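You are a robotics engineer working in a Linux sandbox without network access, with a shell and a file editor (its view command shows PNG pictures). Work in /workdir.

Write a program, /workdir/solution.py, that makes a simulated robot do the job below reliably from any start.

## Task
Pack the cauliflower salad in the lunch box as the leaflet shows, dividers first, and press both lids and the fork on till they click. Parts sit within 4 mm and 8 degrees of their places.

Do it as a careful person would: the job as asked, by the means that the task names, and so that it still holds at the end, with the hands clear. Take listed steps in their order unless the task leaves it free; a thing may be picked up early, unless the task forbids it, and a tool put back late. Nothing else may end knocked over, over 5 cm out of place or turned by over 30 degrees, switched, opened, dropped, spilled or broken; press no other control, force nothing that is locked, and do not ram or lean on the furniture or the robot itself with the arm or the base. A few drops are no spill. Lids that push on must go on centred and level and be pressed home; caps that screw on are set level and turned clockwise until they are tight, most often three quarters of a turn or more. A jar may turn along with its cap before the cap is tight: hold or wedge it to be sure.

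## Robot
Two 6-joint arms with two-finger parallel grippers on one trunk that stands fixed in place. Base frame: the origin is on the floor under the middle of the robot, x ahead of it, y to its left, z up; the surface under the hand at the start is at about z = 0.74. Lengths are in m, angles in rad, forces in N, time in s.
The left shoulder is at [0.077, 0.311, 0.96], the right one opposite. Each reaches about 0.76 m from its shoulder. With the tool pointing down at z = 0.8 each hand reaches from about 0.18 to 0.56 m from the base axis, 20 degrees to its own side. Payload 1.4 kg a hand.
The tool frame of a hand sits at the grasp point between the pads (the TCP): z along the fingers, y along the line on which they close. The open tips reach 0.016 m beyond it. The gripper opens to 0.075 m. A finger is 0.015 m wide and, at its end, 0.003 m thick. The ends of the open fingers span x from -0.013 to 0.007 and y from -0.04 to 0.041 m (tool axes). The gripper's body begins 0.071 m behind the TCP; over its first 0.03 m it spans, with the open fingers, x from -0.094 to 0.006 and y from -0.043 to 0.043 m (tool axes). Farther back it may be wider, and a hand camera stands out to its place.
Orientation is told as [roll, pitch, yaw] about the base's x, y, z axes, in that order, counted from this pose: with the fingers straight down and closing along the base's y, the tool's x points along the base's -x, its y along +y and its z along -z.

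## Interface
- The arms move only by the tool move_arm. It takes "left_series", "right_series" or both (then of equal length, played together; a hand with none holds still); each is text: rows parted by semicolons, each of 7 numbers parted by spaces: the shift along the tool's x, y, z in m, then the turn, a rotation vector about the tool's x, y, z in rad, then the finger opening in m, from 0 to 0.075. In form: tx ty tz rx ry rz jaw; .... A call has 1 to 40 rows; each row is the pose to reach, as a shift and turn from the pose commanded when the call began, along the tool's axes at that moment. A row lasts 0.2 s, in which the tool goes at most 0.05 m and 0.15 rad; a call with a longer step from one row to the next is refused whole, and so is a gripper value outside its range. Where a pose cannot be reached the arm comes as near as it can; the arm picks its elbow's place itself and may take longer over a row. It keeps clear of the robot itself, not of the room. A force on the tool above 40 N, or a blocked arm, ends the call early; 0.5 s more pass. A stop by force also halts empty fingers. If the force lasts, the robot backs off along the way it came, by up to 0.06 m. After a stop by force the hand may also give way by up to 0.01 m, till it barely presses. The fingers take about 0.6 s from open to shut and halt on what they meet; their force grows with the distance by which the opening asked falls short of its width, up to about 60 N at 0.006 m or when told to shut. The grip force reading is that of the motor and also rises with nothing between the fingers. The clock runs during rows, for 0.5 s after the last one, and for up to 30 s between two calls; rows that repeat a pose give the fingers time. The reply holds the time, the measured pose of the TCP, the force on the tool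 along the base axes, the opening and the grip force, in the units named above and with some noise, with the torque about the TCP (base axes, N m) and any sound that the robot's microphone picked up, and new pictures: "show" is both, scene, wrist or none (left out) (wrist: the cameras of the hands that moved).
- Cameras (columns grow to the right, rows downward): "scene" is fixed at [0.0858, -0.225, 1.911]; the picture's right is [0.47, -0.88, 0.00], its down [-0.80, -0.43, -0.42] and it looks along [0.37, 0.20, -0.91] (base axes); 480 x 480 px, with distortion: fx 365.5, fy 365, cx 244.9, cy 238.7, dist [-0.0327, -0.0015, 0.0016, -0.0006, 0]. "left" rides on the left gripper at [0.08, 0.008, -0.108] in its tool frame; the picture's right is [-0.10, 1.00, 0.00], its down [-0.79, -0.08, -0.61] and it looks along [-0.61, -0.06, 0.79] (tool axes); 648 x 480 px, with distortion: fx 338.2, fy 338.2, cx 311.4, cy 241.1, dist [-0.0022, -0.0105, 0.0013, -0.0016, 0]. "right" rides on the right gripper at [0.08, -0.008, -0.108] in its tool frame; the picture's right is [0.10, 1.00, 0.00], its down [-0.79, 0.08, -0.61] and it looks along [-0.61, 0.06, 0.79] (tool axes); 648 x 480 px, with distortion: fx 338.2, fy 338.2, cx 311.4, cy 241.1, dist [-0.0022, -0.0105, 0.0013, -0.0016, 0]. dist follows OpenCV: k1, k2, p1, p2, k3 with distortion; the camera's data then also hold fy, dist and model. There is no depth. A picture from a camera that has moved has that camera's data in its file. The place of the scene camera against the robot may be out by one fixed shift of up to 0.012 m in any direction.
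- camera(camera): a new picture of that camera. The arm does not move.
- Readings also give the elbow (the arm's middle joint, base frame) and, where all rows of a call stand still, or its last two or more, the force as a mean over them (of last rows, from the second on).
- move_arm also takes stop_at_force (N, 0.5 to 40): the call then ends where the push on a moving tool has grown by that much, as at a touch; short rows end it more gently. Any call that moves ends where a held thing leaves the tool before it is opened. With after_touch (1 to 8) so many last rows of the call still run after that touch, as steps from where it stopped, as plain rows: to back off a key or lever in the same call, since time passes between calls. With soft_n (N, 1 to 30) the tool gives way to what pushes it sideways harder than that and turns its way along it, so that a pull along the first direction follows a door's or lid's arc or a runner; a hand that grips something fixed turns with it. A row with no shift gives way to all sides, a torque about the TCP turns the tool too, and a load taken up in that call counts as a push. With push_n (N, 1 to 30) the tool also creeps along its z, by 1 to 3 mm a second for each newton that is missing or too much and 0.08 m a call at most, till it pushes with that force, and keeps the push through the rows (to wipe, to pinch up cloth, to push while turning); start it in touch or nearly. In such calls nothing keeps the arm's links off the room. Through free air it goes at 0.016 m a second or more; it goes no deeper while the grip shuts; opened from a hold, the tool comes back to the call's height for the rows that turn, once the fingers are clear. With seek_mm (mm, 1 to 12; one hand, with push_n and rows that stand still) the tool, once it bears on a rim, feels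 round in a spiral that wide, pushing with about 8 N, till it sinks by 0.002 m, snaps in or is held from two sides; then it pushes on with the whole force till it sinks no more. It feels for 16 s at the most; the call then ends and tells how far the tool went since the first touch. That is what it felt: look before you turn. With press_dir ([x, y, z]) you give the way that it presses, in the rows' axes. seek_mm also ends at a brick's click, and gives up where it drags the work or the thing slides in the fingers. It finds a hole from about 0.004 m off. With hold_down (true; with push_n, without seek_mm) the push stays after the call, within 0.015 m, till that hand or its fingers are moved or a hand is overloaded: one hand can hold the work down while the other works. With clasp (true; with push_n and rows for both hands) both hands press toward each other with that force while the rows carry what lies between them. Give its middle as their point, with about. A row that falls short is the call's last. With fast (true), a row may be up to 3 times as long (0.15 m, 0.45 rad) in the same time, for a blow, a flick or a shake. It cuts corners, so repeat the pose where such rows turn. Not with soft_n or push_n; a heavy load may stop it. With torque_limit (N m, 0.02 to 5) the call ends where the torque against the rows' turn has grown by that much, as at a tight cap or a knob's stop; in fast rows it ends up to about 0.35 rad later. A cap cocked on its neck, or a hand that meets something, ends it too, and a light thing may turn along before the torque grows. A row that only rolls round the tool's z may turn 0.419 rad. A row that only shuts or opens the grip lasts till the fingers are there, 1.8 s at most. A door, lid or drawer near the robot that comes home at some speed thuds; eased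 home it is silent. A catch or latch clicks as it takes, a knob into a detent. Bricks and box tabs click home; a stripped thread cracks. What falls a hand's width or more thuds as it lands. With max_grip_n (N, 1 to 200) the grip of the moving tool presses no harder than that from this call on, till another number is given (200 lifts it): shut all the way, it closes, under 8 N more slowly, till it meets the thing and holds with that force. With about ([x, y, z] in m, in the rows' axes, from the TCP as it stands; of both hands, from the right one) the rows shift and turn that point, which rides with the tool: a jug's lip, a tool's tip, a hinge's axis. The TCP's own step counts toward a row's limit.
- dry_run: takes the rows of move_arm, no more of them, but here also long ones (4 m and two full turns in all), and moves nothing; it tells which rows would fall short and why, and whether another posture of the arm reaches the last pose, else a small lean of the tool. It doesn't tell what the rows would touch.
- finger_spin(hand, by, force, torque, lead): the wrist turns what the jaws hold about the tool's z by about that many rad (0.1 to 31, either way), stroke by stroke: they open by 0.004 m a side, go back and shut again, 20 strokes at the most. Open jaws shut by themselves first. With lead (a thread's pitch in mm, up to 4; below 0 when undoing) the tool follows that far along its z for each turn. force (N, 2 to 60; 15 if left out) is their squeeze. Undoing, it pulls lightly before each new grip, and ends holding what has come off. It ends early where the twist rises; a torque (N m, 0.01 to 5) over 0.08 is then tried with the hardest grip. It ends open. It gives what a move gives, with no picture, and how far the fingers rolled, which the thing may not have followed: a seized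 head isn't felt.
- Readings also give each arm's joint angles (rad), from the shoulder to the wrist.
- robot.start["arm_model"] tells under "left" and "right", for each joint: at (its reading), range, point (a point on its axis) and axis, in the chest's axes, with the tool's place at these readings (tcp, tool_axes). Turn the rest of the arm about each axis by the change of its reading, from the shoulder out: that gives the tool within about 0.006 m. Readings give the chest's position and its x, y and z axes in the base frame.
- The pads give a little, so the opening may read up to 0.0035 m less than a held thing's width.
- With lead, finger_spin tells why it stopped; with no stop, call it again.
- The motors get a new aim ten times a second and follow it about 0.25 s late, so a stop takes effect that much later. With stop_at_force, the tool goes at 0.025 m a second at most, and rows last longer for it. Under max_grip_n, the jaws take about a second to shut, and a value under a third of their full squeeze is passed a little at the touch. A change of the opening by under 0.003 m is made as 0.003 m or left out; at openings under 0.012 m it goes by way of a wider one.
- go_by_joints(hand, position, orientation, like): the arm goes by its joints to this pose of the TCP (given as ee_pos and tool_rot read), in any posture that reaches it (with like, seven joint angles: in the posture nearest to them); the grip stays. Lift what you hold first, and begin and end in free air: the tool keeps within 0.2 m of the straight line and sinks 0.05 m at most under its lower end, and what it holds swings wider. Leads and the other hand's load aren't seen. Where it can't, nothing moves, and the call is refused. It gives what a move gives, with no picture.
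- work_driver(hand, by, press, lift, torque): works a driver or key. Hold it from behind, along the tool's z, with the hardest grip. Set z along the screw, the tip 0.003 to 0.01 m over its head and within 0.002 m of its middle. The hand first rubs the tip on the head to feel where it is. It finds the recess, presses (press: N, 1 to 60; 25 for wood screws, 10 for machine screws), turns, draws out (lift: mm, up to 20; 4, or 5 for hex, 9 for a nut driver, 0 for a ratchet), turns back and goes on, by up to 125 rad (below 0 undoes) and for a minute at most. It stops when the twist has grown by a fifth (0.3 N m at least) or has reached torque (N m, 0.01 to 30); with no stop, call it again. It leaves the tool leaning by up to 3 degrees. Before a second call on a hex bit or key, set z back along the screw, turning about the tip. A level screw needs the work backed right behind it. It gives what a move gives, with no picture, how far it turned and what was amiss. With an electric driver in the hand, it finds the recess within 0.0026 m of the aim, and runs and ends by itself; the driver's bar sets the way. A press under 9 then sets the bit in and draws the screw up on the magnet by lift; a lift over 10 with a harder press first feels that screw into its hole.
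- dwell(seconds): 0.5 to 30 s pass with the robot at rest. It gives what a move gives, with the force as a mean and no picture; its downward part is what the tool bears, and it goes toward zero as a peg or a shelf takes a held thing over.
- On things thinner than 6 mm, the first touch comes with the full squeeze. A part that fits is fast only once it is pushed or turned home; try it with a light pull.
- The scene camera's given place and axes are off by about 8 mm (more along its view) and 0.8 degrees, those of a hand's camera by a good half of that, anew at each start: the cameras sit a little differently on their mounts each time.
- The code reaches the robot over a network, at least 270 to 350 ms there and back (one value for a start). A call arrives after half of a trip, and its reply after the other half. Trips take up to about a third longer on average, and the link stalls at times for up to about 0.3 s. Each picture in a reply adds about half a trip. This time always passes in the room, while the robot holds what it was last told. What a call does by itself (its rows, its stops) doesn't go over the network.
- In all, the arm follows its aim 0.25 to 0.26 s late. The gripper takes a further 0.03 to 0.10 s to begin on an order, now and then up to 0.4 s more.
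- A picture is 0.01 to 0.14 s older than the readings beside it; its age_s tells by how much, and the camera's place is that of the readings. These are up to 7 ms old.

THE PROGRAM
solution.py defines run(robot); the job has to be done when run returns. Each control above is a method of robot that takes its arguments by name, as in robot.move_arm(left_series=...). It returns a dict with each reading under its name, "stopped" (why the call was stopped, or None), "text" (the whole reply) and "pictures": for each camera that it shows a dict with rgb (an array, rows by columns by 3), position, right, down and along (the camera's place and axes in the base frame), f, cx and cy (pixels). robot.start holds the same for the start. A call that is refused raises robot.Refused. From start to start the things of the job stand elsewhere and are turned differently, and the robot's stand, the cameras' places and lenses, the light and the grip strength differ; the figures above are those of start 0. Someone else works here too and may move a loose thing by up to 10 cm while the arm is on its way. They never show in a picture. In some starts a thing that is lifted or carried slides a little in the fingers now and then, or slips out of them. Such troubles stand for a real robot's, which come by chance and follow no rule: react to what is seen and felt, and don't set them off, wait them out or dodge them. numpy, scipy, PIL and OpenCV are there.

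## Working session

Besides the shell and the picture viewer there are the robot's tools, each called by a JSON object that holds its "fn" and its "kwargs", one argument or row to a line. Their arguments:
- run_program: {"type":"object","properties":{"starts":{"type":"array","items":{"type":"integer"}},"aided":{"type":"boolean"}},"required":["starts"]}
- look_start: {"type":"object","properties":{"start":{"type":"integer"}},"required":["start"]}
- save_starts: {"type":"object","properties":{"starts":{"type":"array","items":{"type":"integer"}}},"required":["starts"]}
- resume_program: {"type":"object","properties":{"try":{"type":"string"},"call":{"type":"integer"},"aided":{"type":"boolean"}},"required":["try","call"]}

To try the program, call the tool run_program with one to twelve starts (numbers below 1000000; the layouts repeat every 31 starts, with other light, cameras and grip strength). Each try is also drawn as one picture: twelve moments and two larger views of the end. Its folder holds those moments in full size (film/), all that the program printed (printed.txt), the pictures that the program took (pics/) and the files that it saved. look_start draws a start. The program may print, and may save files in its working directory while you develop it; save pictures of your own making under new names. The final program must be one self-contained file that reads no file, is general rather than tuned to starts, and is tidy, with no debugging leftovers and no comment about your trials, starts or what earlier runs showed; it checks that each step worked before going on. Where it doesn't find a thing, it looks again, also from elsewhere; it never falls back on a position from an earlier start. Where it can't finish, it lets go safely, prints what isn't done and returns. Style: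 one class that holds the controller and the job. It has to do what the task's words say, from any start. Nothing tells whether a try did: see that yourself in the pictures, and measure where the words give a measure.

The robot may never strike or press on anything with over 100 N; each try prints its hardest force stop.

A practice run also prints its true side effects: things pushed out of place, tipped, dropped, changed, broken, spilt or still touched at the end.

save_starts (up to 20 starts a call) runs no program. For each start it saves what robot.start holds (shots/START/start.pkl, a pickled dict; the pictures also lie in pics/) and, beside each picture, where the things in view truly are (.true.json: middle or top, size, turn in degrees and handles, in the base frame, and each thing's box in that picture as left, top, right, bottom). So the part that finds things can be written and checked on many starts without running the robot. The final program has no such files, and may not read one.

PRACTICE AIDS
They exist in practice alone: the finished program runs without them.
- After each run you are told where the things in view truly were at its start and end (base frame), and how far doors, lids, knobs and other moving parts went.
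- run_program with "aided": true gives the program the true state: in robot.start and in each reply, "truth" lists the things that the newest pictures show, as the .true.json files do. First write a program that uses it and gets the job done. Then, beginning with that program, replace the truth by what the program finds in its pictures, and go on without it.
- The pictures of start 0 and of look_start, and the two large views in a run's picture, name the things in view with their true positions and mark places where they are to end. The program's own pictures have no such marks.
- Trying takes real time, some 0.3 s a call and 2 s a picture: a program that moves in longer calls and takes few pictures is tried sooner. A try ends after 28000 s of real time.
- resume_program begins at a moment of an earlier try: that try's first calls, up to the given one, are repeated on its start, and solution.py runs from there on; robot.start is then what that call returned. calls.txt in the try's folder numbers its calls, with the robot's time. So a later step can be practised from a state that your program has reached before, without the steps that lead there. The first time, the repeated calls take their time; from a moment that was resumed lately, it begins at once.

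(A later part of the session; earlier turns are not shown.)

```bash
cd /workdir/dev; cat src/f_plan.py
```

```text
    # ------------------------------------------------------------------------------ planning

    def seat(self, kind, index):
        """The pose that a thing is to have in the end. The pot's lid goes where the pot stands."""
        pose = self.box @ kind.places[index]
        if kind is POT_LID:
            pose[:2, 3] = apply(self.of_kind(POT)[0].pose, POT.height * UP[None])[0, :2]
        return pose

    def appraise(self, arm, tools, jaw, blocks):
        """What it costs to work at each tool pose with this opening; infinite where it cannot be done,
        and more where the work has failed before."""
        room = np.minimum(self.reach(arm, tools), self.reach(arm, raised(tools, HOVER)))
        cost, ok = np.full(room.shape, np.inf), (room > 0) & (np.abs(tools[..., 2, 1]) < 0.9)
        free = np.concatenate([self.clearance(arm, batch, hand_points(jaw), blocks, 0.007)
                               for batch in np.array_split(tools[ok], 1 + ok.sum() // 1000)])
        slant = np.arccos(np.clip(-tools[ok][:, 2, 2], -1, 1))
        cost[ok] = (np.where(free > -0.001, ((0.007 - free) / 0.004) ** 2, np.inf) + ramp(room[ok], 0.2, 0)
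                    + 1.5 * np.maximum(slant - 0.35, 0) + 4 * ramp(slant, 0.55, 0.95) * self.in_box(tools[ok][:, :3, 3]))
        for tool in self.shunned:
            alike = ramp((tools[..., :3, :3] * tool[:3, :3]).sum((-1, -2)), 2.4, 2.9)
            cost += alike * (length(tools[..., :3, 3] - tool[:3, 3]) < 0.015)
        return cost

    def cheapest(self, arm, thing, pose, grips, give=NO_SLACK, shove=NO_SLACK):
        """For each grip the least cost of having a thing at a pose, and the shove, turn and slack that give it."""
        turns = frame(about(2, np.array(thing.kind.turns)))
        variants = (shove.poses[:, None, None] @ turns[:, None] @ give.poses).reshape(-1, 4, 4)
        extra = (shove.cost[:, None] + np.tile(give.cost, len(turns))).reshape(-1, 1)
        blocks = thickened(self.obstacles(thing), apply(pose, UP[None] * thing.kind.height / 2)[0])
        cost = self.appraise(arm, (pose @ variants)[:, None] @ grips, thing.kind.width + 0.004, blocks) + extra
        return cost.min(0), variants[cost.argmin(0)]

    def leeway(self, thing, index):
        """How the fingers may shove a thing that is hemmed in by the box toward its place."""
        way = unit((self.seat(thing.kind, index)[:3, 3] - middle_of(thing)) * (1, 1, 0)) @ thing.pose[:3, :3]
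        shoves = np.array(thing.kind.shoves if self.in_box(middle_of(thing)) else [0.0])
        return Record(poses=frame(pos=np.outer(shoves, way)), cost=500 * shoves)

    def spots(self, thing, count=8):
        """Free and level places on the table for a thing, first those that both arms reach best."""
        low, high = self.board[:2, 3] + TABLE_LOW + 0.015, self.board[:2, 3] + TABLE_HIGH - 0.015
        yaws = np.arange(4) * np.pi / 2 if len(thing.kind.turns) <= 2 else [0]
        x, y, yaw = grid(np.arange(low[0], high[0], 0.02), np.arange(-0.4, 0.4, 0.02), yaws).T
        poses = frame(about(2, yaw), np.c_[x, y, 0 * x + TABLE + 0.01])
        points = apply(poses, thing.kind.edges * (1, 1, 0))
        height, step = self.ground(points)
        blocks = [block for block in self.obstacles(thing) if block.half[2] > BOARD.half[2] or block.half[0] < 0.1]
        room = nearest(points, blocks + [solid(self.box, BOX_SIZE)], 0.05).min(1)
        usable = ((points[..., :2] > low) & (points[..., :2] < high)).all((1, 2)) & (room > 0.012)
        usable &= (np.ptp(height, axis=1) == 0) & (step.min(1) > 0.006)
        poses[:, 2, 3] = height[:, 0]
        rank = np.max([length(poses[:, :3, 3] - shoulder) for shoulder in SHOULDER.values()], 0) - 2 * room
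        chosen = []
        for i in np.nonzero(usable)[0][np.argsort(rank[usable])]:
            if len(chosen) < count * len(yaws) and all(np.hypot(x[i] - x[j], y[i] - y[j]) > 0.05 or yaw[i] != yaw[j] for j in chosen):
                chosen.append(i)
        return poses[chosen]

    def plan(self, thing, index):
        """The cheapest first leg toward a place in the box: straight there, or to a spot on the table
        from which either hand takes the thing anew. With no place given, a leg to such a spot.
        None if there is no way."""
        kind = thing.kind
        grips, own = kind.holds.poses, kind.holds.cost
        shove = NO_SLACK if index is None else self.leeway(thing, index)
        takes = [self.cheapest(arm, thing, thing.pose, grips, shove=shove) for arm in self.arms]
        leaves = [0 * own if index is None else self.cheapest(arm, thing, self.seat(kind, index), grips, kind.slacks[index])[0]
                  for arm in self.arms]

        def legs(spot, ends, rest):
            for arm, (take, turns), end in zip(self.arms, takes, ends):
                i = np.argmin(own + take + end)
                yield Record(arm=arm, hold=grips[i], turn=turns[i], spot=spot, cost=own[i] + take[i] + end[i] + rest)

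        best = min(legs(None, leaves, np.inf if index is None else 0), key=lambda leg: leg.cost)
        least = RELAY + min((own + take).min() for take, _ in takes) + min((own + leave).min() for leave in leaves)
        for spot in self.spots(thing) if kind is not DIVIDER else ():
            if best.cost > least + 0.1:
                there = [self.cheapest(arm, thing, spot, grips, kind.table_slack)[0] for arm in self.arms]
                rest = RELAY + min((own + self.cheapest(arm, thing, spot, grips)[0] + leave).min()
                                   for arm, leave in zip(self.arms, leaves))
                best = min(best, *legs(spot, there, rest), key=lambda leg: leg.cost)
        return best if np.isfinite(best.cost) else None

    def opening(self, thing, tool, width):
        """The opening that leaves the fingers as clear of the thing as of all that they open toward."""
        jaws, blocks = np.minimum(width + np.arange(0.004, 0.025, 0.001), OPEN), thickened(self.obstacles(thing), tool[:3, 3])
        points = apply(tool, np.array([hand_points(jaw) for jaw in jaws]))
        gaps = np.minimum(points[..., 2] - TABLE, nearest(points, blocks, 0.05))
        nearing = gaps < gaps[0] - 0.04 * (jaws - jaws[0])[:, None]
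        return jaws[np.argmax(np.minimum((jaws - width) / 2, np.where(nearing, gaps, np.inf).min(1)))]

    # ------------------------------------------------------------------------------ taking and leaving

    def line_up(self, arm, goal, entry, lever):
        """Sinks to the entry height over a pose of the tool, a little aside if that is clearer of the
        rims on the way. Tells whether it got there."""
        asides = frame(pos=grid(*[np.linspace(-0.004, 0.004, 5)] * 2, [0]))
        ways = asides[:, None] @ self.above(arm, goal, np.linspace(entry, max(entry, 0.04), 5))
        room = self.clearance(arm, ways, self.bulk(arm), thickened(self.obstacles(arm.held), goal[:3, 3]), 0.008)
        aside = asides[np.argmin(((0.008 - room) ** 2).sum(1) + 0.5 * length(asides[:, :3, 3]) ** 2)]
        for height in [height for height in (0.058, 0.035) if height > entry + 0.005] + [entry]:
            stage = aside @ self.above(arm, goal, height)
            self.creep(arm, stage, lever)
        if self.held_up(arm, stage) and self.creep(arm, stage, lever) and self.held_up(arm, stage):
            return False
        self.settle(arm, self.above(arm, goal, entry), lever)
        return True

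    def lower(self, arm, goal, heights, lever):
        """Sinks through these heights over a pose unless it is held up. Tells how far above the pose the tool ends."""
        for stage in self.above(arm, goal, heights):
            self.creep(arm, stage, lever, free=False)
            if length(offset(self.tool(arm), stage)[:3]) > 0.0025:
                self.creep(arm, stage, lever, free=False)
            if self.tool(arm)[2, 3] > stage[2, 3] + 0.006:
                break
        return self.tool(arm)[2, 3] - goal[2, 3]

    def pick(self, thing, leg):
        """Takes a thing up as planned. Tells whether it is in the hand."""
        arm, kind = leg.arm, thing.kind
        planned = thing.pose @ leg.turn @ leg.hold
        if not self.travel(arm, self.above(arm, planned, HOVER)):
            return False
        view = self.look(arm)
        if self.in_box(middle_of(thing)):
            self.follow_box(view)
        thing.sure = self.confirm(thing, [view])
        goal = thing.pose @ leg.turn @ leg.hold
        if not thing.sure or length(offset(goal, planned)[:3]) > 0.012 or self.reach(arm, goal) < -0.015:
            return False
        jaw = self.opening(thing, goal, kind.width)
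        self.set_jaw(arm, jaw)
        down = self.line_up(arm, goal, 0.02, 0.04) and self.lower(arm, goal, (0.01, 0), 0.04) < 0.005
        if down:
            self.set_jaw(arm, 0, max_grip_n=kind.squeeze)
        if not down or abs(arm.width - kind.width) > 0.006:
            self.set_jaw(arm, jaw)
            self.rise(arm)
            thing.sure = False
            return False
        # The fingers centre the thing between them and turn it square to them.
        meant, thing.pose = inverse(leg.hold), thing.pose @ leg.turn
        arm.held, arm.grip = thing, inverse(moved(meant, offset(inverse(self.tool(arm)) @ thing.pose, meant) * (1, 0, 1, 0, 1, 0)))
        if kind is DIVIDER and not self.in_box(middle_of(thing)):
            self.room = self.room + carried(thing.pose, [RACK])
        self.rise(arm)
        return arm.held is not None

    def check_grip(self, arm, view):
        """Corrects where the held thing sits in the fingers. If it has swung round between them, that counts as a slip."""
        thing, tool, best = arm.held, self.tool(arm), None
        for swing in (0, 0.2, -0.2, 0.4, -0.4) if thing.kind is POT_LID else (0,):
            guess = tool @ frame(about(1, swing), PAD) @ frame(pos=-PAD) @ inverse(arm.grip)
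            found = fit([view], guess, thing.kind.held_parts, [0.003, 0.0007, 0.003, 0.005, 0.03, 0.005], (20, 12, 6, 4), (), tool[:3, :3])
            found.score = found.share * float(ramp(found.seen, 0.1, 0.3)) - 0.15 * bool(swing)
            best = found if best is None or found.score > best.score else best
        self.last_grip = best
        if best.score > 0.25:
            arm.slipped |= length(offset(best.pose @ arm.grip, tool)[3:]) > 0.15
            arm.grip = inverse(best.pose) @ tool
        thing.pose = tool @ inverse(arm.grip)

    def put(self, arm, spot, index):
        """Sets the held thing down on a spot, or else at its place. Tells whether it did."""
        thing, kind, doubt = arm.held, arm.held.kind, True
        for _ in range(4):
            target, give = (self.seat(kind, index), kind.slacks[index]) if spot is None else (spot, kind.table_slack)
            cost, (variant,) = self.cheapest(arm, thing, target, arm.grip[None], give)
            planned = target @ variant @ arm.grip
            there = np.isfinite(cost[0]) and self.travel(arm, raised(planned, HOVER))
            if not np.isfinite(cost[0]) or not arm.held:
                return False
            if not there:
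                self.shunned.append(planned)
                continue
            view = self.look(arm)
            self.check_grip(arm, view)
            if spot is None:
                if not self.follow_box(view) and doubt:
                    doubt = False
                    self.recover_box(self.other(arm))
                    if not arm.held:
                        return False
                    continue
                target = self.seat(kind, index)
            if length(offset(target @ variant @ arm.grip, planned) * (1, 1, 1, 0.1, 0.1, 0.1)) < 0.012:
                return self.set_down(arm, target, variant, index if spot is None else None)
        return False

    def aim_over(self, arm, index, variant, lever, recheck):
        """Lines the held thing up over its place by sight."""
        thing, kind = arm.held, arm.held.kind
        for _ in range(3):
            view = self.look(arm)
            if recheck:
                self.check_grip(arm, view)
            seen, wanted = self.follow_box(view), raised(self.seat(kind, index) @ variant, kind.descent[0])
            miss = length((apply(thing.pose, kind.edges) - apply(wanted, kind.edges))[:, :2]).mean()
            if miss < 0.001 or not self.settle(arm, wanted @ arm.grip, lever) or not seen or arm.slipped:
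                break

    def set_down(self, arm, target, variant, index):
        """Lowers the held thing and lets it go. If it is held up over its place, it is lifted and offered anew."""
        thing, kind = arm.held, arm.held.kind
        lever = length(apply(inverse(arm.grip), kind.edges)).max()
        nudges = kind.nudges if index is not None else [(0, 0)]
        for tries, nudge in enumerate(nudges):
            pose = shift(*nudge, 0 if index is None else kind.rest) @ variant
            goal = target @ pose @ arm.grip
            if tries:
                self.creep(arm, raised(self.tool(arm), goal[2, 3] + kind.descent[0] + 0.003 - self.tool(arm)[2, 3]), lever, free=False)
            elif not self.line_up(arm, goal, kind.descent[0], lever):
                break
            if not arm.slipped and index is not None:
                self.aim_over(arm, index, pose, lever, tries > 0 or kind is DIVIDER)
                target = self.seat(kind, index)
                goal = target @ pose @ arm.grip
            short = 1 if arm.slipped else self.lower(arm, goal, kind.descent[1:], lever)
            if index is not None and not self.clicked and short < 0.011 and (short > 0.003 or kind.free):
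                self.settle(arm, goal, lever, free=False)
                short = self.tool(arm)[2, 3] - goal[2, 3]
            home = short < (0.003 if kind.press and tries < len(nudges) - 1 else 0.005)
            if kind is FORK and index is not None:      # it would roll over on the lip of its clip
                home &= abs((self.tool(arm) - goal)[:3, 3] @ target[:3, 1]) < 0.002
            if home and kind is POT_LID and index is not None and not arm.slipped and not self.clicked:
                self.check_grip(arm, self.look(arm))
                home = length((self.tool(arm) - goal)[:2, 3]) < 0.005
            if arm.slipped:
                break
            if home or self.clicked:
                self.release(arm)
                thing.pose = target @ level(0, 0, 0, yaw_of(variant))
                return True
        self.shunned.append(goal)
        self.rise(arm, max(target[2, 3] + HOVER - thing.pose[2, 3], 0.03) if arm.held else HOVER)
        return False

    def release(self, arm):
        """Opens the fingers, wider if the thing is tilted and needs room to right itself, and lifts them."""
        thing, tool, arm.held = arm.held, self.tool(arm), None
        swing = 1.5 * thing.kind.height * abs(thing.pose[:2, 2] @ tool[:2, 1])
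        self.set_jaw(arm, self.opening(thing, tool, max(arm.width + 0.001, thing.kind.width - 0.001) + swing))
        self.rise(arm, plumb=abs(tool[2, 1]) < 0.3)

    def set_aside(self, arm):
        """Leaves the held thing on a free spot of the table."""
        thing = arm.held
        for spot in self.spots(thing, 20):
            if not arm.held or self.put(arm, spot, None):
                break
        thing.sure = False

    def let_go(self, arm):
        """Frees the hand: on a free spot if there is one, else on whatever is below it."""
        self.set_aside(arm)
        if arm.held:
            start = self.tool(arm)
            path = line(start, raised(start, TABLE - arm.held.pose[2, 3]), step=0.005)
            self.drive(arm, path[np.logical_and.accumulate(self.reach(arm, path) > -0.02)], stop_at_force=12)
        if arm.held:
            self.release(arm)

    def side_strokes(self, thing, index):
        """Paths on which the backs of the shut fingers push a thing toward its place, and their cost."""
        way, gap = PUSHES[:, :3, 1], (self.seat(thing.kind, index) - thing.pose)[:3, 3] * (1, 1, 0)
        along = way @ gap
        side, miss = np.sign(along), length(gap - along[:, None] * way)
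        stops = np.array([-0.004 * side, 0.4 * along, along, -0.001 * side]) - side * (thing.kind.width / 2 + 0.005)
        return frame(pos=top_of(thing) + stops[..., None] * way) @ PUSHES, np.where(miss < 0.0025, 1000 * miss, np.inf)

    def top_strokes(self, thing, _):
        """Paths on which a fingertip on top of a thing draws it to where there is more room, and their
        cost. One that may roll is touched behind its top."""
        ways = ring(0.028, 0)[::5] @ self.box[:3, :3].T
        room = nearest(middle_of(thing) + ways, self.obstacles(thing), 0.05)
        way, rolls = ways[room.argmax()], thing.kind is FLORET or tilt_of(thing.pose) > 0.5
        return frame(pos=top_of(thing) + np.array([[-0.25 * rolls * way], [way]])) @ PUSHES, 0 if room.max() > 0.015 else np.inf

    def slide(self, thing, index, strokes):
        """Slides a thing over the box's floor on the best of these strokes. Tells whether there was one."""
        paths, extra = strokes(thing, index)
        blocks = thickened(self.obstacles(thing), middle_of(thing))
        costs = [2 * self.appraise(arm, paths, 0, blocks).max(0) + extra for arm in self.arms]
        side, best = np.unravel_index(np.argmin(costs), np.shape(costs))
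        arm = self.arms[side]
        if not np.isfinite(costs[side][best]) or not self.travel(arm, raised(paths[0, best], HOVER)):
            return False
        self.set_jaw(arm, 0)
        view = self.look(arm)
        if self.follow_box(view) and self.confirm(thing, [view]):
            start, *stops = strokes(thing, index)[0][:, best]
            if self.line_up(arm, start, 0.02, 0.04) and self.lower(arm, start, (0.01, 0), 0.04) < 0.018:
                for stop in stops:
                    self.creep(arm, stop, 0.04, free=False)
                thing.pose = frame(pos=(self.tool(arm) - start)[:3, 3] * (1, 1, 0)) @ thing.pose
            self.rise(arm)
        thing.sure, thing.tries = False, thing.tries + 1
        return True

    def press(self, thing):
        """Presses on a thing with the fingertips, harder and harder, till it clicks."""
        jaw, point = thing.kind.press
        heading, lean = grid((0, np.pi) if jaw else ROUND, np.arange(-0.2, 0.92, 0.05)).T
        tips = np.c_[np.where(lean > 0, 0.007, -0.005), 0 * lean, 0.016 + 0 * lean]
        holds = frame(attitude(heading, lean), point) @ frame(pos=-tips)
        costs = []
        for arm in self.arms:
            tools = thing.pose @ holds
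            room = np.minimum(self.reach(arm, tools), self.reach(arm, raised(tools, HOVER)))
            free = self.clearance(arm, tools, hand_points(jaw), self.obstacles(thing), 0.01)
            costs.append(np.where((room > 0.05) & (free > 0), ramp(room, 0.4, 0) + np.abs(lean - 0.1) - 50 * free, np.inf))
        side, best = np.unravel_index(np.argmin(costs), np.shape(costs))
        arm = self.arms[side]
        if not np.isfinite(costs[side][best]) or not self.travel(arm, raised(thing.pose @ holds[best], HOVER)):
            return
        self.set_jaw(arm, jaw)
        view = self.look(arm)
        self.follow_box(view)
        if not self.confirm(thing, [view], 0.03) or self.misplacement(thing, thing.place) > 1.2:
            return
        goal = raised(level(*thing.pose[:3, 3], yaw_of(thing.pose)) @ holds[best], -0.002)
        self.line_up(arm, goal, 0.012, 0.03)
        self.lower(arm, goal, (0,), 0.03)
        tip = apply(forward(arm.side, arm.q), tips[best][None])[0]
        rest, per_newton = arm.aim, -jacobian(arm.side, arm.q, tip)[2] / JOINT_STIFFNESS
        for force in range(4, 40, 3):
            stopped = self.play(arm, [rest + force * per_newton] * 3, jaw)
            self.last_force = force
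            if stopped or self.clicked or arm.force[2] > 33:
                break
        if not stopped:
            self.play(arm, [rest + force * per_newton / 2, rest, rest], jaw)
        self.rise(arm)
```

```bash
cd /workdir/dev; cat src/d_ctrl.py
```

```text
class Packer:
    """Drives the two arms and does the job."""

    def __init__(self, robot):
        self.robot = robot
        self.arms = [self.new_arm(side, robot.start) for side in ("left", "right")]
        self.left, self.right = self.arms
        self.box = None
        self.board = None
        self.room = ROBOT_BODY
        self.things = []
        self.refuted = []
        self.shunned = []
        self.sightings = []
        self.clicked = False

    # ------------------------------------------------------------------------------ moving

    @staticmethod
    def new_arm(side, reply):
        q, picture = read_joints(side, reply), reply["pictures"][side]
        axes = Rotation.from_matrix(np.c_[picture["right"], picture["down"], picture["along"]]).as_matrix()
        return Record(side=side, q=q, aim=q.copy(), lag=FRICTION_LAG.copy(), jaw=OPEN, width=OPEN, force=np.zeros(3),
                      mount=inverse(forward(side, q)) @ frame(axes, picture["position"]),
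                      errors=USUAL_ERRORS.copy(), tips=None, greys=[], parked=False, held=None, grip=None, slipped=False)

    def other(self, arm):
        return self.left if arm is self.right else self.right

    @staticmethod
    def tool(arm):
        return true_tool(arm.side, arm.errors, arm.q)

    @staticmethod
    def joints(arm, tools):
        """The joint readings at which the tool truly has these poses."""
        q = backward(arm.side, inverse(stand_error(arm.side, arm.errors)) @ tools)
        return q - joint_errors(arm.errors, q - arm.errors[:6])

    def reach(self, arm, tools):
        """How far each pose keeps the joints from their limits; negative where it is out of reach."""
        q = self.joints(arm, tools)
        room = np.minimum(q + FRICTION_LAG[0] - JOINT_LOW, JOINT_HIGH - q - FRICTION_LAG[1])
        return np.nan_to_num(room.min(-1), nan=-1.0) - 0.02

    def play(self, arm, aims, jaws, **options):
        """Sends commanded joint angles as rows and takes in the reply. Tells why it stopped, if it did."""
        rows, last = [], arm.aim
        for aim, jaw in zip(aims, np.broadcast_to(jaws, len(aims))):
            step = offset(forward(arm.side, aim), forward(arm.side, last))
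            count = int(max(length(step[:3]) / 0.045, length(step[3:]) / 0.135)) + 1
            rows += [(last + (aim - last) * k / count, jaw) for k in range(1, count + 1)]
            last = aim
        for first in range(0, len(rows), 40):
            batch = rows[first:first + 40]
            steps = inverse(forward(arm.side, arm.aim)) @ forward(arm.side, np.array([aim for aim, _ in batch]))
            numbers = np.c_[offset(steps, np.eye(4)), [jaw for _, jaw in batch]]
            series = "; ".join(" ".join(f"{n:.6f}" for n in row) for row in numbers)
            reply = self.robot.move_arm(**{arm.side + "_series": series}, **options)
            arm.aim, arm.jaw = batch[-1]
            self.take_in(arm, reply)
            if reply["stopped"] or "out of reach" in reply["text"]:
                self.hold_still(arm)
                return reply["stopped"] or "out of reach"
        return None

    def hold_still(self, arm):
        """After a call that fell short, makes the arm's present pose, or one a little higher, the commanded one."""
        for back in (0, 0.02, 0.06):
            arm.aim = np.clip(arm.motor - (0, back, 0, 0, 0, 0), JOINT_LOW + 0.01 + back, JOINT_HIGH - 0.01 - back)
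            pose = forward(arm.side, arm.aim)
            heading, lean, roll = angles_of(pose).tolist()
            try:
                self.robot.go_by_joints(hand=arm.side, position=pose[:3, 3].tolist(), orientation=[roll, -lean, heading])
                break
            except self.robot.Refused:
                arm.aim = arm.motor
        self.take_in(arm, self.robot.dwell(seconds=0.5))

    def take_in(self, arm, reply):
        arm.motor = read_joints(arm.side, reply)
        arm.q = np.clip(arm.q, arm.motor - BACKLASH, arm.motor + BACKLASH)
        arm.width = reply[arm.side + "_gripper_width"]
        arm.force = np.array(reply.get(arm.side + "_mean force", reply[arm.side + "_ft_force"]))
        self.clicked |= any(row.startswith("heard") and ("click" in row or "snap" in row) for row in reply["text"].split("\n"))
        if arm.held:
            pose = arm.held.pose = self.tool(arm) @ inverse(arm.grip)
            if arm.width < 0.4 * arm.held.kind.width:
                arm.held.pose = level(*pose[:2, 3], min(pose[2, 3], TABLE + BOX_SIZE[2] * self.in_box(pose[:3, 3])), yaw_of(pose))
                arm.held.sure, arm.held, arm.slipped = False, None, True

    def follow(self, arm, goals, **options):
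        """Moves through joint angles, leading each joint by the lag that its friction causes."""
        aims, anchor, way, run = [], arm.q, np.zeros(6), np.zeros(6)
        lead = np.clip(arm.aim - arm.q, *(0.8 * arm.lag))
        for goal in goals:
            step = np.where(np.abs(goal - anchor) > 0.0006, goal - anchor, 0)
            run = np.where(step * way < 0, 0, run) + step
            way = np.where(step == 0, way, np.sign(step))
            wanted = np.where(way == 0, lead, np.where(way > 0, arm.lag[1], arm.lag[0]))
            if not aims and np.abs(wanted - lead).max() > 0.01:
                aims.append(anchor + 0.1 * lead + 0.9 * wanted)
            lead, anchor = wanted, anchor + step
            aims.append(anchor + lead)
        stopped = self.play(arm, aims + aims[-1:] * 2, arm.jaw, **options)
        if not stopped:
            arm.q = np.where(np.abs(run) > 0.015, arm.motor - way * BACKLASH, arm.q)
        return stopped

    def drive(self, arm, path, **options):
        return self.follow(arm, self.joints(arm, path), **options)

    def fine_step(self, arm, goal, lever):
        """The best change of the joints toward a pose. A joint sticks and slips in a very small
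        step, so each one either stays or makes a fair step, and the others make up for it."""
        full = np.nan_to_num(self.joints(arm, goal) - arm.q) * (self.reach(arm, goal) > -0.1)
        rows = jacobian(arm.side, arm.q + full / 2) * np.array([1, 1, 0.6, lever, lever, lever])[:, None]
        best, best_cost = np.zeros(6), length(rows @ full)
        for moving in grid(*[(0, 1)] * 6)[1:].astype(bool):
            step = np.zeros(6)
            step[moving] = np.linalg.lstsq(rows[:, moving], rows @ full, rcond=None)[0]
            scatter = np.where(np.abs(step) < 0.015, 0.003, 0.0015) * moving
            cost = np.hypot(length(rows @ (full - step)), np.linalg.norm(rows * scatter))
            if cost < best_cost and np.abs(step[moving]).min() > 0.004:
                best, best_cost = step, cost
        return best

    def creep(self, arm, goal, lever=0.07, free=True, **options):
        """A short, exact move at a steady pace; lever weighs turns against shifts. In free air it
        also learns the joints' lags. Tells whether anything was left to do; after a slip nothing is."""
        step = self.fine_step(arm, goal, lever)
        if arm.slipped or not step.any():
            return False
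        count = int(np.abs(step).max() / 0.014) + 1
        stopped = self.follow(arm, arm.q + step * np.arange(1, count + 1)[:, None] / count, **options)
        if free and not stopped and not self.held_up(arm, goal):
            for joint in np.nonzero(step)[0]:
                way, gain = int(step[joint] > 0), 0.6 if abs(step[joint]) > 0.015 else 0.25
                arm.lag[way, joint] += gain * np.clip(arm.aim[joint] - arm.q[joint] - arm.lag[way, joint], -0.01, 0.01)
            arm.lag = FRICTION_LAG * np.clip(arm.lag / FRICTION_LAG, 0.4, 2.0)
        return True

    def held_up(self, arm, goal):
        """Whether the tool has stayed higher above a pose than the joints' friction can explain."""
        return self.tool(arm)[2, 3] > goal[2, 3] + 0.009

    def settle(self, arm, goal, lever=0.07, free=True):
        """Creeps till the tool is as near to the pose as it gets. Tells whether it moved at all."""
        steps = 0
        while steps < 4 and self.creep(arm, goal, lever, free):
            steps += 1
        return steps > 0

    def set_jaw(self, arm, jaw, **options):
        self.play(arm, [arm.aim] * 3, np.clip(jaw, 0, OPEN), **options)

    # ------------------------------------------------------------------------------ keeping clear

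    def solids(self, skip, shape):
        return [block for thing in self.things if thing is not skip for block in carried(thing.pose, getattr(thing.kind, shape))]

    def obstacles(self, skip=None):
        return self.room + (carried(self.box, BOX_WALLS + BOX_RIBS) if self.box is not None else []) + self.solids(skip, "bodies")

    def screens(self, skip=None):
        return self.room + carried(self.box, BOX_WALLS + BOX_RIBS + BOX_SOCKETS) + self.solids(skip, "screens")

    @staticmethod
    def clearance(arm, tools, points, blocks, most=0.05):
        """For each tool pose the least distance of the wrist and of these points of the hand from
        the table and the solids. What is far from the fingers is less surely placed."""
        motor = wrist_motor(arm.side, tools)
        world = np.concatenate([apply(tools, points), motor], -2)
        doubt = np.r_[0.004 * ramp(-points[:, 2], 0.03, 0.06), np.full(motor.shape[-2], 0.007)]
        least = np.minimum(world[..., 2] - TABLE, nearest(world, blocks, most + 0.007))
        return np.minimum((least - doubt).min(-1), most)

    @staticmethod
    def bulk(arm):
        """Points on the hand and its load, in the tool frame."""
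        points = hand_points(max(arm.width, 0.02))
        return np.vstack([points, apply(inverse(arm.grip), arm.held.kind.edges)]) if arm.held else points

    def stretch(self, arm, start, end):
        """Tool poses from start to end: on a line, or by the joints where that is out of reach and nothing can spill."""
        step, turn = (0.02, 0.07) if arm.held else (0.03, 0.09)
        path, (a, b) = line(start, end, step, turn), self.joints(arm, np.array([start, end]))
        if self.reach(arm, path).min() < -0.015 and np.isfinite(b - a).all() and not (arm.held and arm.held.kind.spills):
            return true_tool(arm.side, arm.errors, a + eased(max(len(path) / 1.25, np.abs(b - a).max() / turn)) * (b - a))
        return path

    def route(self, arm, goal, margin):
        """Tool poses to the goal that keep the hand and its load clear, by way of two corners if need be."""
        start, points, blocks = self.tool(arm), self.bulk(arm), self.obstacles(arm.held)
        ends = np.array([start, goal])
        spare = self.clearance(arm, ends, points, blocks) - 0.002
        detours = [[]]
        for back, rise in sorted(grid([0, 0.04, 0.08, 0.13, 0.2], [0, 0.03, 0.07]), key=length)[1:]:
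            top, front = max(start[2, 3], goal[2, 3]) + rise, max(start[0, 3], goal[0, 3]) - back
            corners = [frame(end[:3, :3], (min(end[0, 3], front), end[1, 3], top)) for end in (start, goal)]
            detours += [corners, corners[:1], corners[1:]]
        best, best_room = None, -np.inf
        for corners in detours:
            stops = [start] + corners + [goal]
            path = np.vstack([self.stretch(arm, a, b) for a, b in zip(stops, stops[1:])])
            if self.reach(arm, path).min() < -0.015 or np.abs(np.diff(self.joints(arm, path), axis=0)).max(initial=0) > 0.35:
                continue
            room = self.clearance(arm, path, points, blocks, margin + 0.005)
            need = np.minimum(margin, (spare + 0.15 * length(path[:, None, :3, 3] - ends[:, :3, 3])).min(1))
            if (room >= need).all():
                return path
            if (room >= np.minimum(need, need / 2)).all() and (room - need).min() > best_room:
                best, best_room = path, (room - need).min()
        return best

    def travel(self, arm, goal, margin=0.015):
        """Goes to a pose through free air, by way of the arm's own side if need be, and with the other
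        arm out of the way. Tells whether it got there."""
        self.park(self.other(arm))
        path = self.route(arm, goal, margin)
        if path is None and not arm.parked:
            self.park(arm)
            path = self.route(arm, goal, margin)
        arm.parked = arm.slipped = False
        return path is not None and not self.drive(arm, path)

    def park(self, arm):
        """Takes the arm back to its side; a load stays level."""
        sign = 1 if arm is self.left else -1
        for _ in range(3):
            if not arm.parked:
                lean, roll = angles_of(self.tool(arm))[1:] if arm.held else (0.25, 0.0)
                path = self.route(arm, frame(attitude(sign * 0.5, lean, roll), (0.31, sign * 0.46, 0.98)), 0.03)
                if path is None:
                    self.rise(arm, 0.03)
                else:
                    arm.parked = not self.drive(arm, path)

    @staticmethod
    def above(arm, tool, height, plumb=False):
        """Poses at these heights over a pose of the tool. Unless the way is to be plumb, empty fingers
        first slide in their own plane, past what is between them."""
        across = tool[:3, 1]
        slant = np.zeros(3) if arm.held or plumb else across * (1, 1, 0) * across[2] / (across[2] ** 2 - 1)
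        return frame(pos=np.multiply.outer(height, UP) + np.multiply.outer(np.minimum(height, 0.025), slant)) @ tool

    def rise(self, arm, height=HOVER, plumb=False):
        start = self.tool(arm)
        path = self.above(arm, start, line(start, raised(start, height), step=0.008)[:, 2, 3] - start[2, 3], plumb)
        path = path[np.logical_and.accumulate(self.reach(arm, path) > -0.02)]
        return len(path) > 0 and not self.drive(arm, path)

    # ------------------------------------------------------------------------------ looking

    def look(self, arm):
        """A picture from the arm's camera, with its colours balanced on the gripper's grey."""
        picture = self.robot.camera(camera=arm.side)["pictures"][arm.side]
        view = Record(arm=arm, q=arm.q, pose=self.camera_pose(arm, arm.errors, arm.q), colours={},
                      image=picture["rgb"].astype(np.float32), centre=np.array([picture["cx"], picture["cy"]]),
                      focal=np.array([picture["f"], picture.get("fy", picture["f"])]),
                      dist=np.array(picture.get("dist", np.zeros(5))))
        gripper = gripper_mask(view, true_mount(arm.mount, arm.errors), arm.width)
        view.gripper = np.float32(cv2.dilate(gripper, disc(10 if arm.tips is None else 2)))
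        if len(arm.greys) < 20:
            arm.greys.append(grey_of(view.image[cv2.erode(gripper, disc(20)) > 0]))
        gain = GRIPPER_GREY / np.mean(arm.greys, 0)
        view.ceiling = 255 * gain.min()
        view.image = np.float32(np.minimum(view.image * gain, view.ceiling))
        return view

    @staticmethod
    def camera_pose(arm, errors, q):
        return true_tool(arm.side, errors, q) @ true_mount(arm.mount, errors)

    def viewpoints(self, arm, target, ranges, margin, rolls=(0.0,), depression=0.33):
        """Free tool poses from which the target shows in the part of the picture that the gripper leaves free."""
        bearing = np.arctan2(*(target - SHOULDER[arm.side])[1::-1])
        heading, lean, roll, far = grid(bearing + np.arange(-1.2, 1.21, 0.2), np.arange(-0.15, 0.8, 0.15), rolls, ranges).T
        mount = true_mount(arm.mount, arm.errors)
        aim = mount[:3, 3] + far[:, None] * (mount[:3, :3] @ unit(np.array([0, -depression, 1])))
        rot = attitude(heading, lean, roll)
        tools = frame(rot, target - np.einsum("nij,nj->ni", rot, aim))
        tools = tools[self.reach(arm, tools) > 0.03]
        return tools[self.clearance(arm, tools, hand_points(OPEN), self.obstacles(), margin + 0.01) > margin]

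    def look_at(self, arm, target, far, lean, turn, margin=0.02):
        """Takes a picture of a place from about that far, with about that lean and turn of the hand."""
        tools = self.viewpoints(arm, target, far * np.array([1, 1.15, 1.35]), margin)
        heading = turn + 0.7 * np.arctan2(*(target - SHOULDER[arm.side])[1::-1])
        cost = [length((angles_of(tool)[:2] - (heading, lean)) * (0.5, 1))
                + 4 * abs(length((tool @ arm.mount)[:3, 3] - target) - far) for tool in tools]
        for index in np.argsort(cost)[:6]:
            if self.travel(arm, tools[index], margin):
                return self.look(arm)
        return None

    # ------------------------------------------------------------------------------ calibration

    def find_box(self, view):
        """The box by this view alone. At first sight its rings have to show which way round it stands."""
        best = None
        for guess in box_guesses(view):
            for turn in (0, np.pi) if self.box is None else (np.pi * (self.box[0, 0] < 0),):
                found = self.fit_box(view, guess @ level(0, 0, 0, turn))
                rings = fit([view], found.pose, BOX_RINGS, [1e-4] * 6, (3,))
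                if found.seen > 0.4 and found.share > (best.share if best else 0.75):
                    best = found if self.box is not None or rings.share > 0.7 and rings.visible > 12 else best
            if best and best.share > 0.87:
                break
        return best

    @staticmethod
    def fit_box(view, guess):
        spread = [0.02] * 3 + [0.07] * 3
        rough = fit([view], guess, [BOX_SHELL], spread, (60, 40, 25, 12, 6)).pose
        return fit([view], rough, [BOX_SHELL] + BOX_RINGS, spread, (5, 3, 3))

    def add_sighting(self, view, found):
        """Keeps where a camera saw the box, weighted by the fit and by the play of the joints. One
        that disagrees with the others shows that the box was moved, or else is thrown away."""
        play = jacobian(view.arm.side, view.q, found.pose[:3, 3]) * 0.0014
        weight = np.linalg.cholesky(np.linalg.inv(2 * np.linalg.inv(found.information) + play @ play.T)).T
        stay = self.sightings[-1].stay if self.sightings else 0
        sighting = Record(view=view, box=inverse(view.pose) @ found.pose, weight=weight, stay=stay, guess=found.pose)
        before = [arm.errors for arm in self.arms], self.box
        self.sightings.append(sighting)
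        for _ in self.sightings[-2:]:
            if self.solve_errors() < 6:
                return True
            (self.left.errors, self.right.errors), self.box = before
            sighting.stay += 1
        self.sightings.pop()
        return False

    def solve_errors(self):
        """Finds the arms' errors that agree with all sightings of the box, which may have been moved
        between stays, and with the fingertips' places in the pictures. Tells the last misfit."""
        size = len(USUAL_ERRORS)
        firsts = {sighting.stay: sighting.guess for sighting in self.sightings}

        def misfits(x):
            out, stays = [], x[2 * size:].reshape(-1, 3)
            boxes = frame(about(2, stays[:, 2]), np.c_[stays[:, :2], np.full(len(stays), TABLE)])
            for arm, errors in zip(self.arms, x[:2 * size].reshape(2, -1)):
                own = [s for s in self.sightings if s.view.arm is arm]
                out.append((errors - USUAL_ERRORS) / ERROR_SPREAD)
                if own:
                    seen = self.camera_pose(arm, errors, np.array([s.view.q for s in own])) @ np.array([s.box for s in own])
                    gaps = offset(seen, boxes[[s.stay for s in own]])
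                    for sighting, gap in zip(own, gaps):
                        sighting.misfit = sighting.weight @ gap
                        out.append(sighting.misfit)
                if arm.tips is not None:
                    tips = (FINGERTIP + (0, OPEN / 2, 0)) * np.array([[1, -1, 1], [1, 1, 1]])
                    pixels = lens(own[0].view, apply(inverse(true_mount(arm.mount, errors)), tips))
                    out.append((pixels - arm.tips).ravel() / 0.4)
            return np.concatenate(out)

        start = np.r_[self.left.errors, self.right.errors, np.ravel([(*p[:2, 3], yaw_of(p)) for p in firsts.values()])]
        result = least_squares(misfits, start, loss="soft_l1", f_scale=3, x_scale=0.01, ftol=1e-4, max_nfev=25)
        self.left.errors, self.right.errors = result.x[:2 * size].reshape(2, -1)
        self.box = level(*result.x[-3:-1], TABLE, result.x[-1])
        for sighting in self.sightings:
            sighting.view.pose = self.camera_pose(sighting.view.arm, sighting.view.arm.errors, sighting.view.q)
        return np.abs(self.sightings[-1].misfit).max()

    def calibrate(self, arm, count=12):
        """Looks at the box from postures that differ as much as they can."""
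        visited, views = [], []
        for _ in range(count + 6):
            margin = 0.06 if len(views) < 2 else 0.03
            tools = self.viewpoints(arm, self.box[:3, 3] + 0.025 * UP, (0.23, 0.27, 0.32), margin, (-0.45, -0.2, 0, 0.2, 0.45))
            q = self.joints(arm, tools)
            spread = length(q[:, None] - np.array(visited)).min(1) if views else -length(q - np.median(q, 0))
            if visited and not views:
                spread[length(q[:, None] - np.array(visited)).min(1) < 0.3] = -np.inf
            visited.append(q[spread.argmax()])
            if not self.travel(arm, tools[spread.argmax()], margin):
                continue
            view = self.look(arm)
            found = self.fit_box(view, self.box)
            if found.share < 0.75 or found.seen < 0.4:
                found = self.find_box(view)
            if found and self.add_sighting(view, found):
                views.append(view)
            if len(views) == count:
                break
        arm.tips = fingertip_pixels(views)
        self.solve_errors()

    def locate_box(self):
        """First sight of the box, and a cautious guess at the leaflet behind it."""
        for y, lean in grid((-0.06, 0.06, -0.2), (0.3, 0.5, 0.12)):
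            self.travel(self.right, frame(attitude(0.2, lean), (0.37, y, 1.0)))
            view = self.look(self.right)
            found = self.find_box(view)
            if found and self.add_sighting(view, found):
                (x, y), self.sightings = self.box[:2, 3], []
                self.room = ROBOT_BODY + [solid(frame(about(1, 0.15), (x + 0.15, y, TABLE)), (0.1, 2.0, 0.6)),
                                          solid(shift(x, y, TABLE), (1.0, 2.0, 0.05))]
                return
        raise RuntimeError("the lunch box was not found")
```

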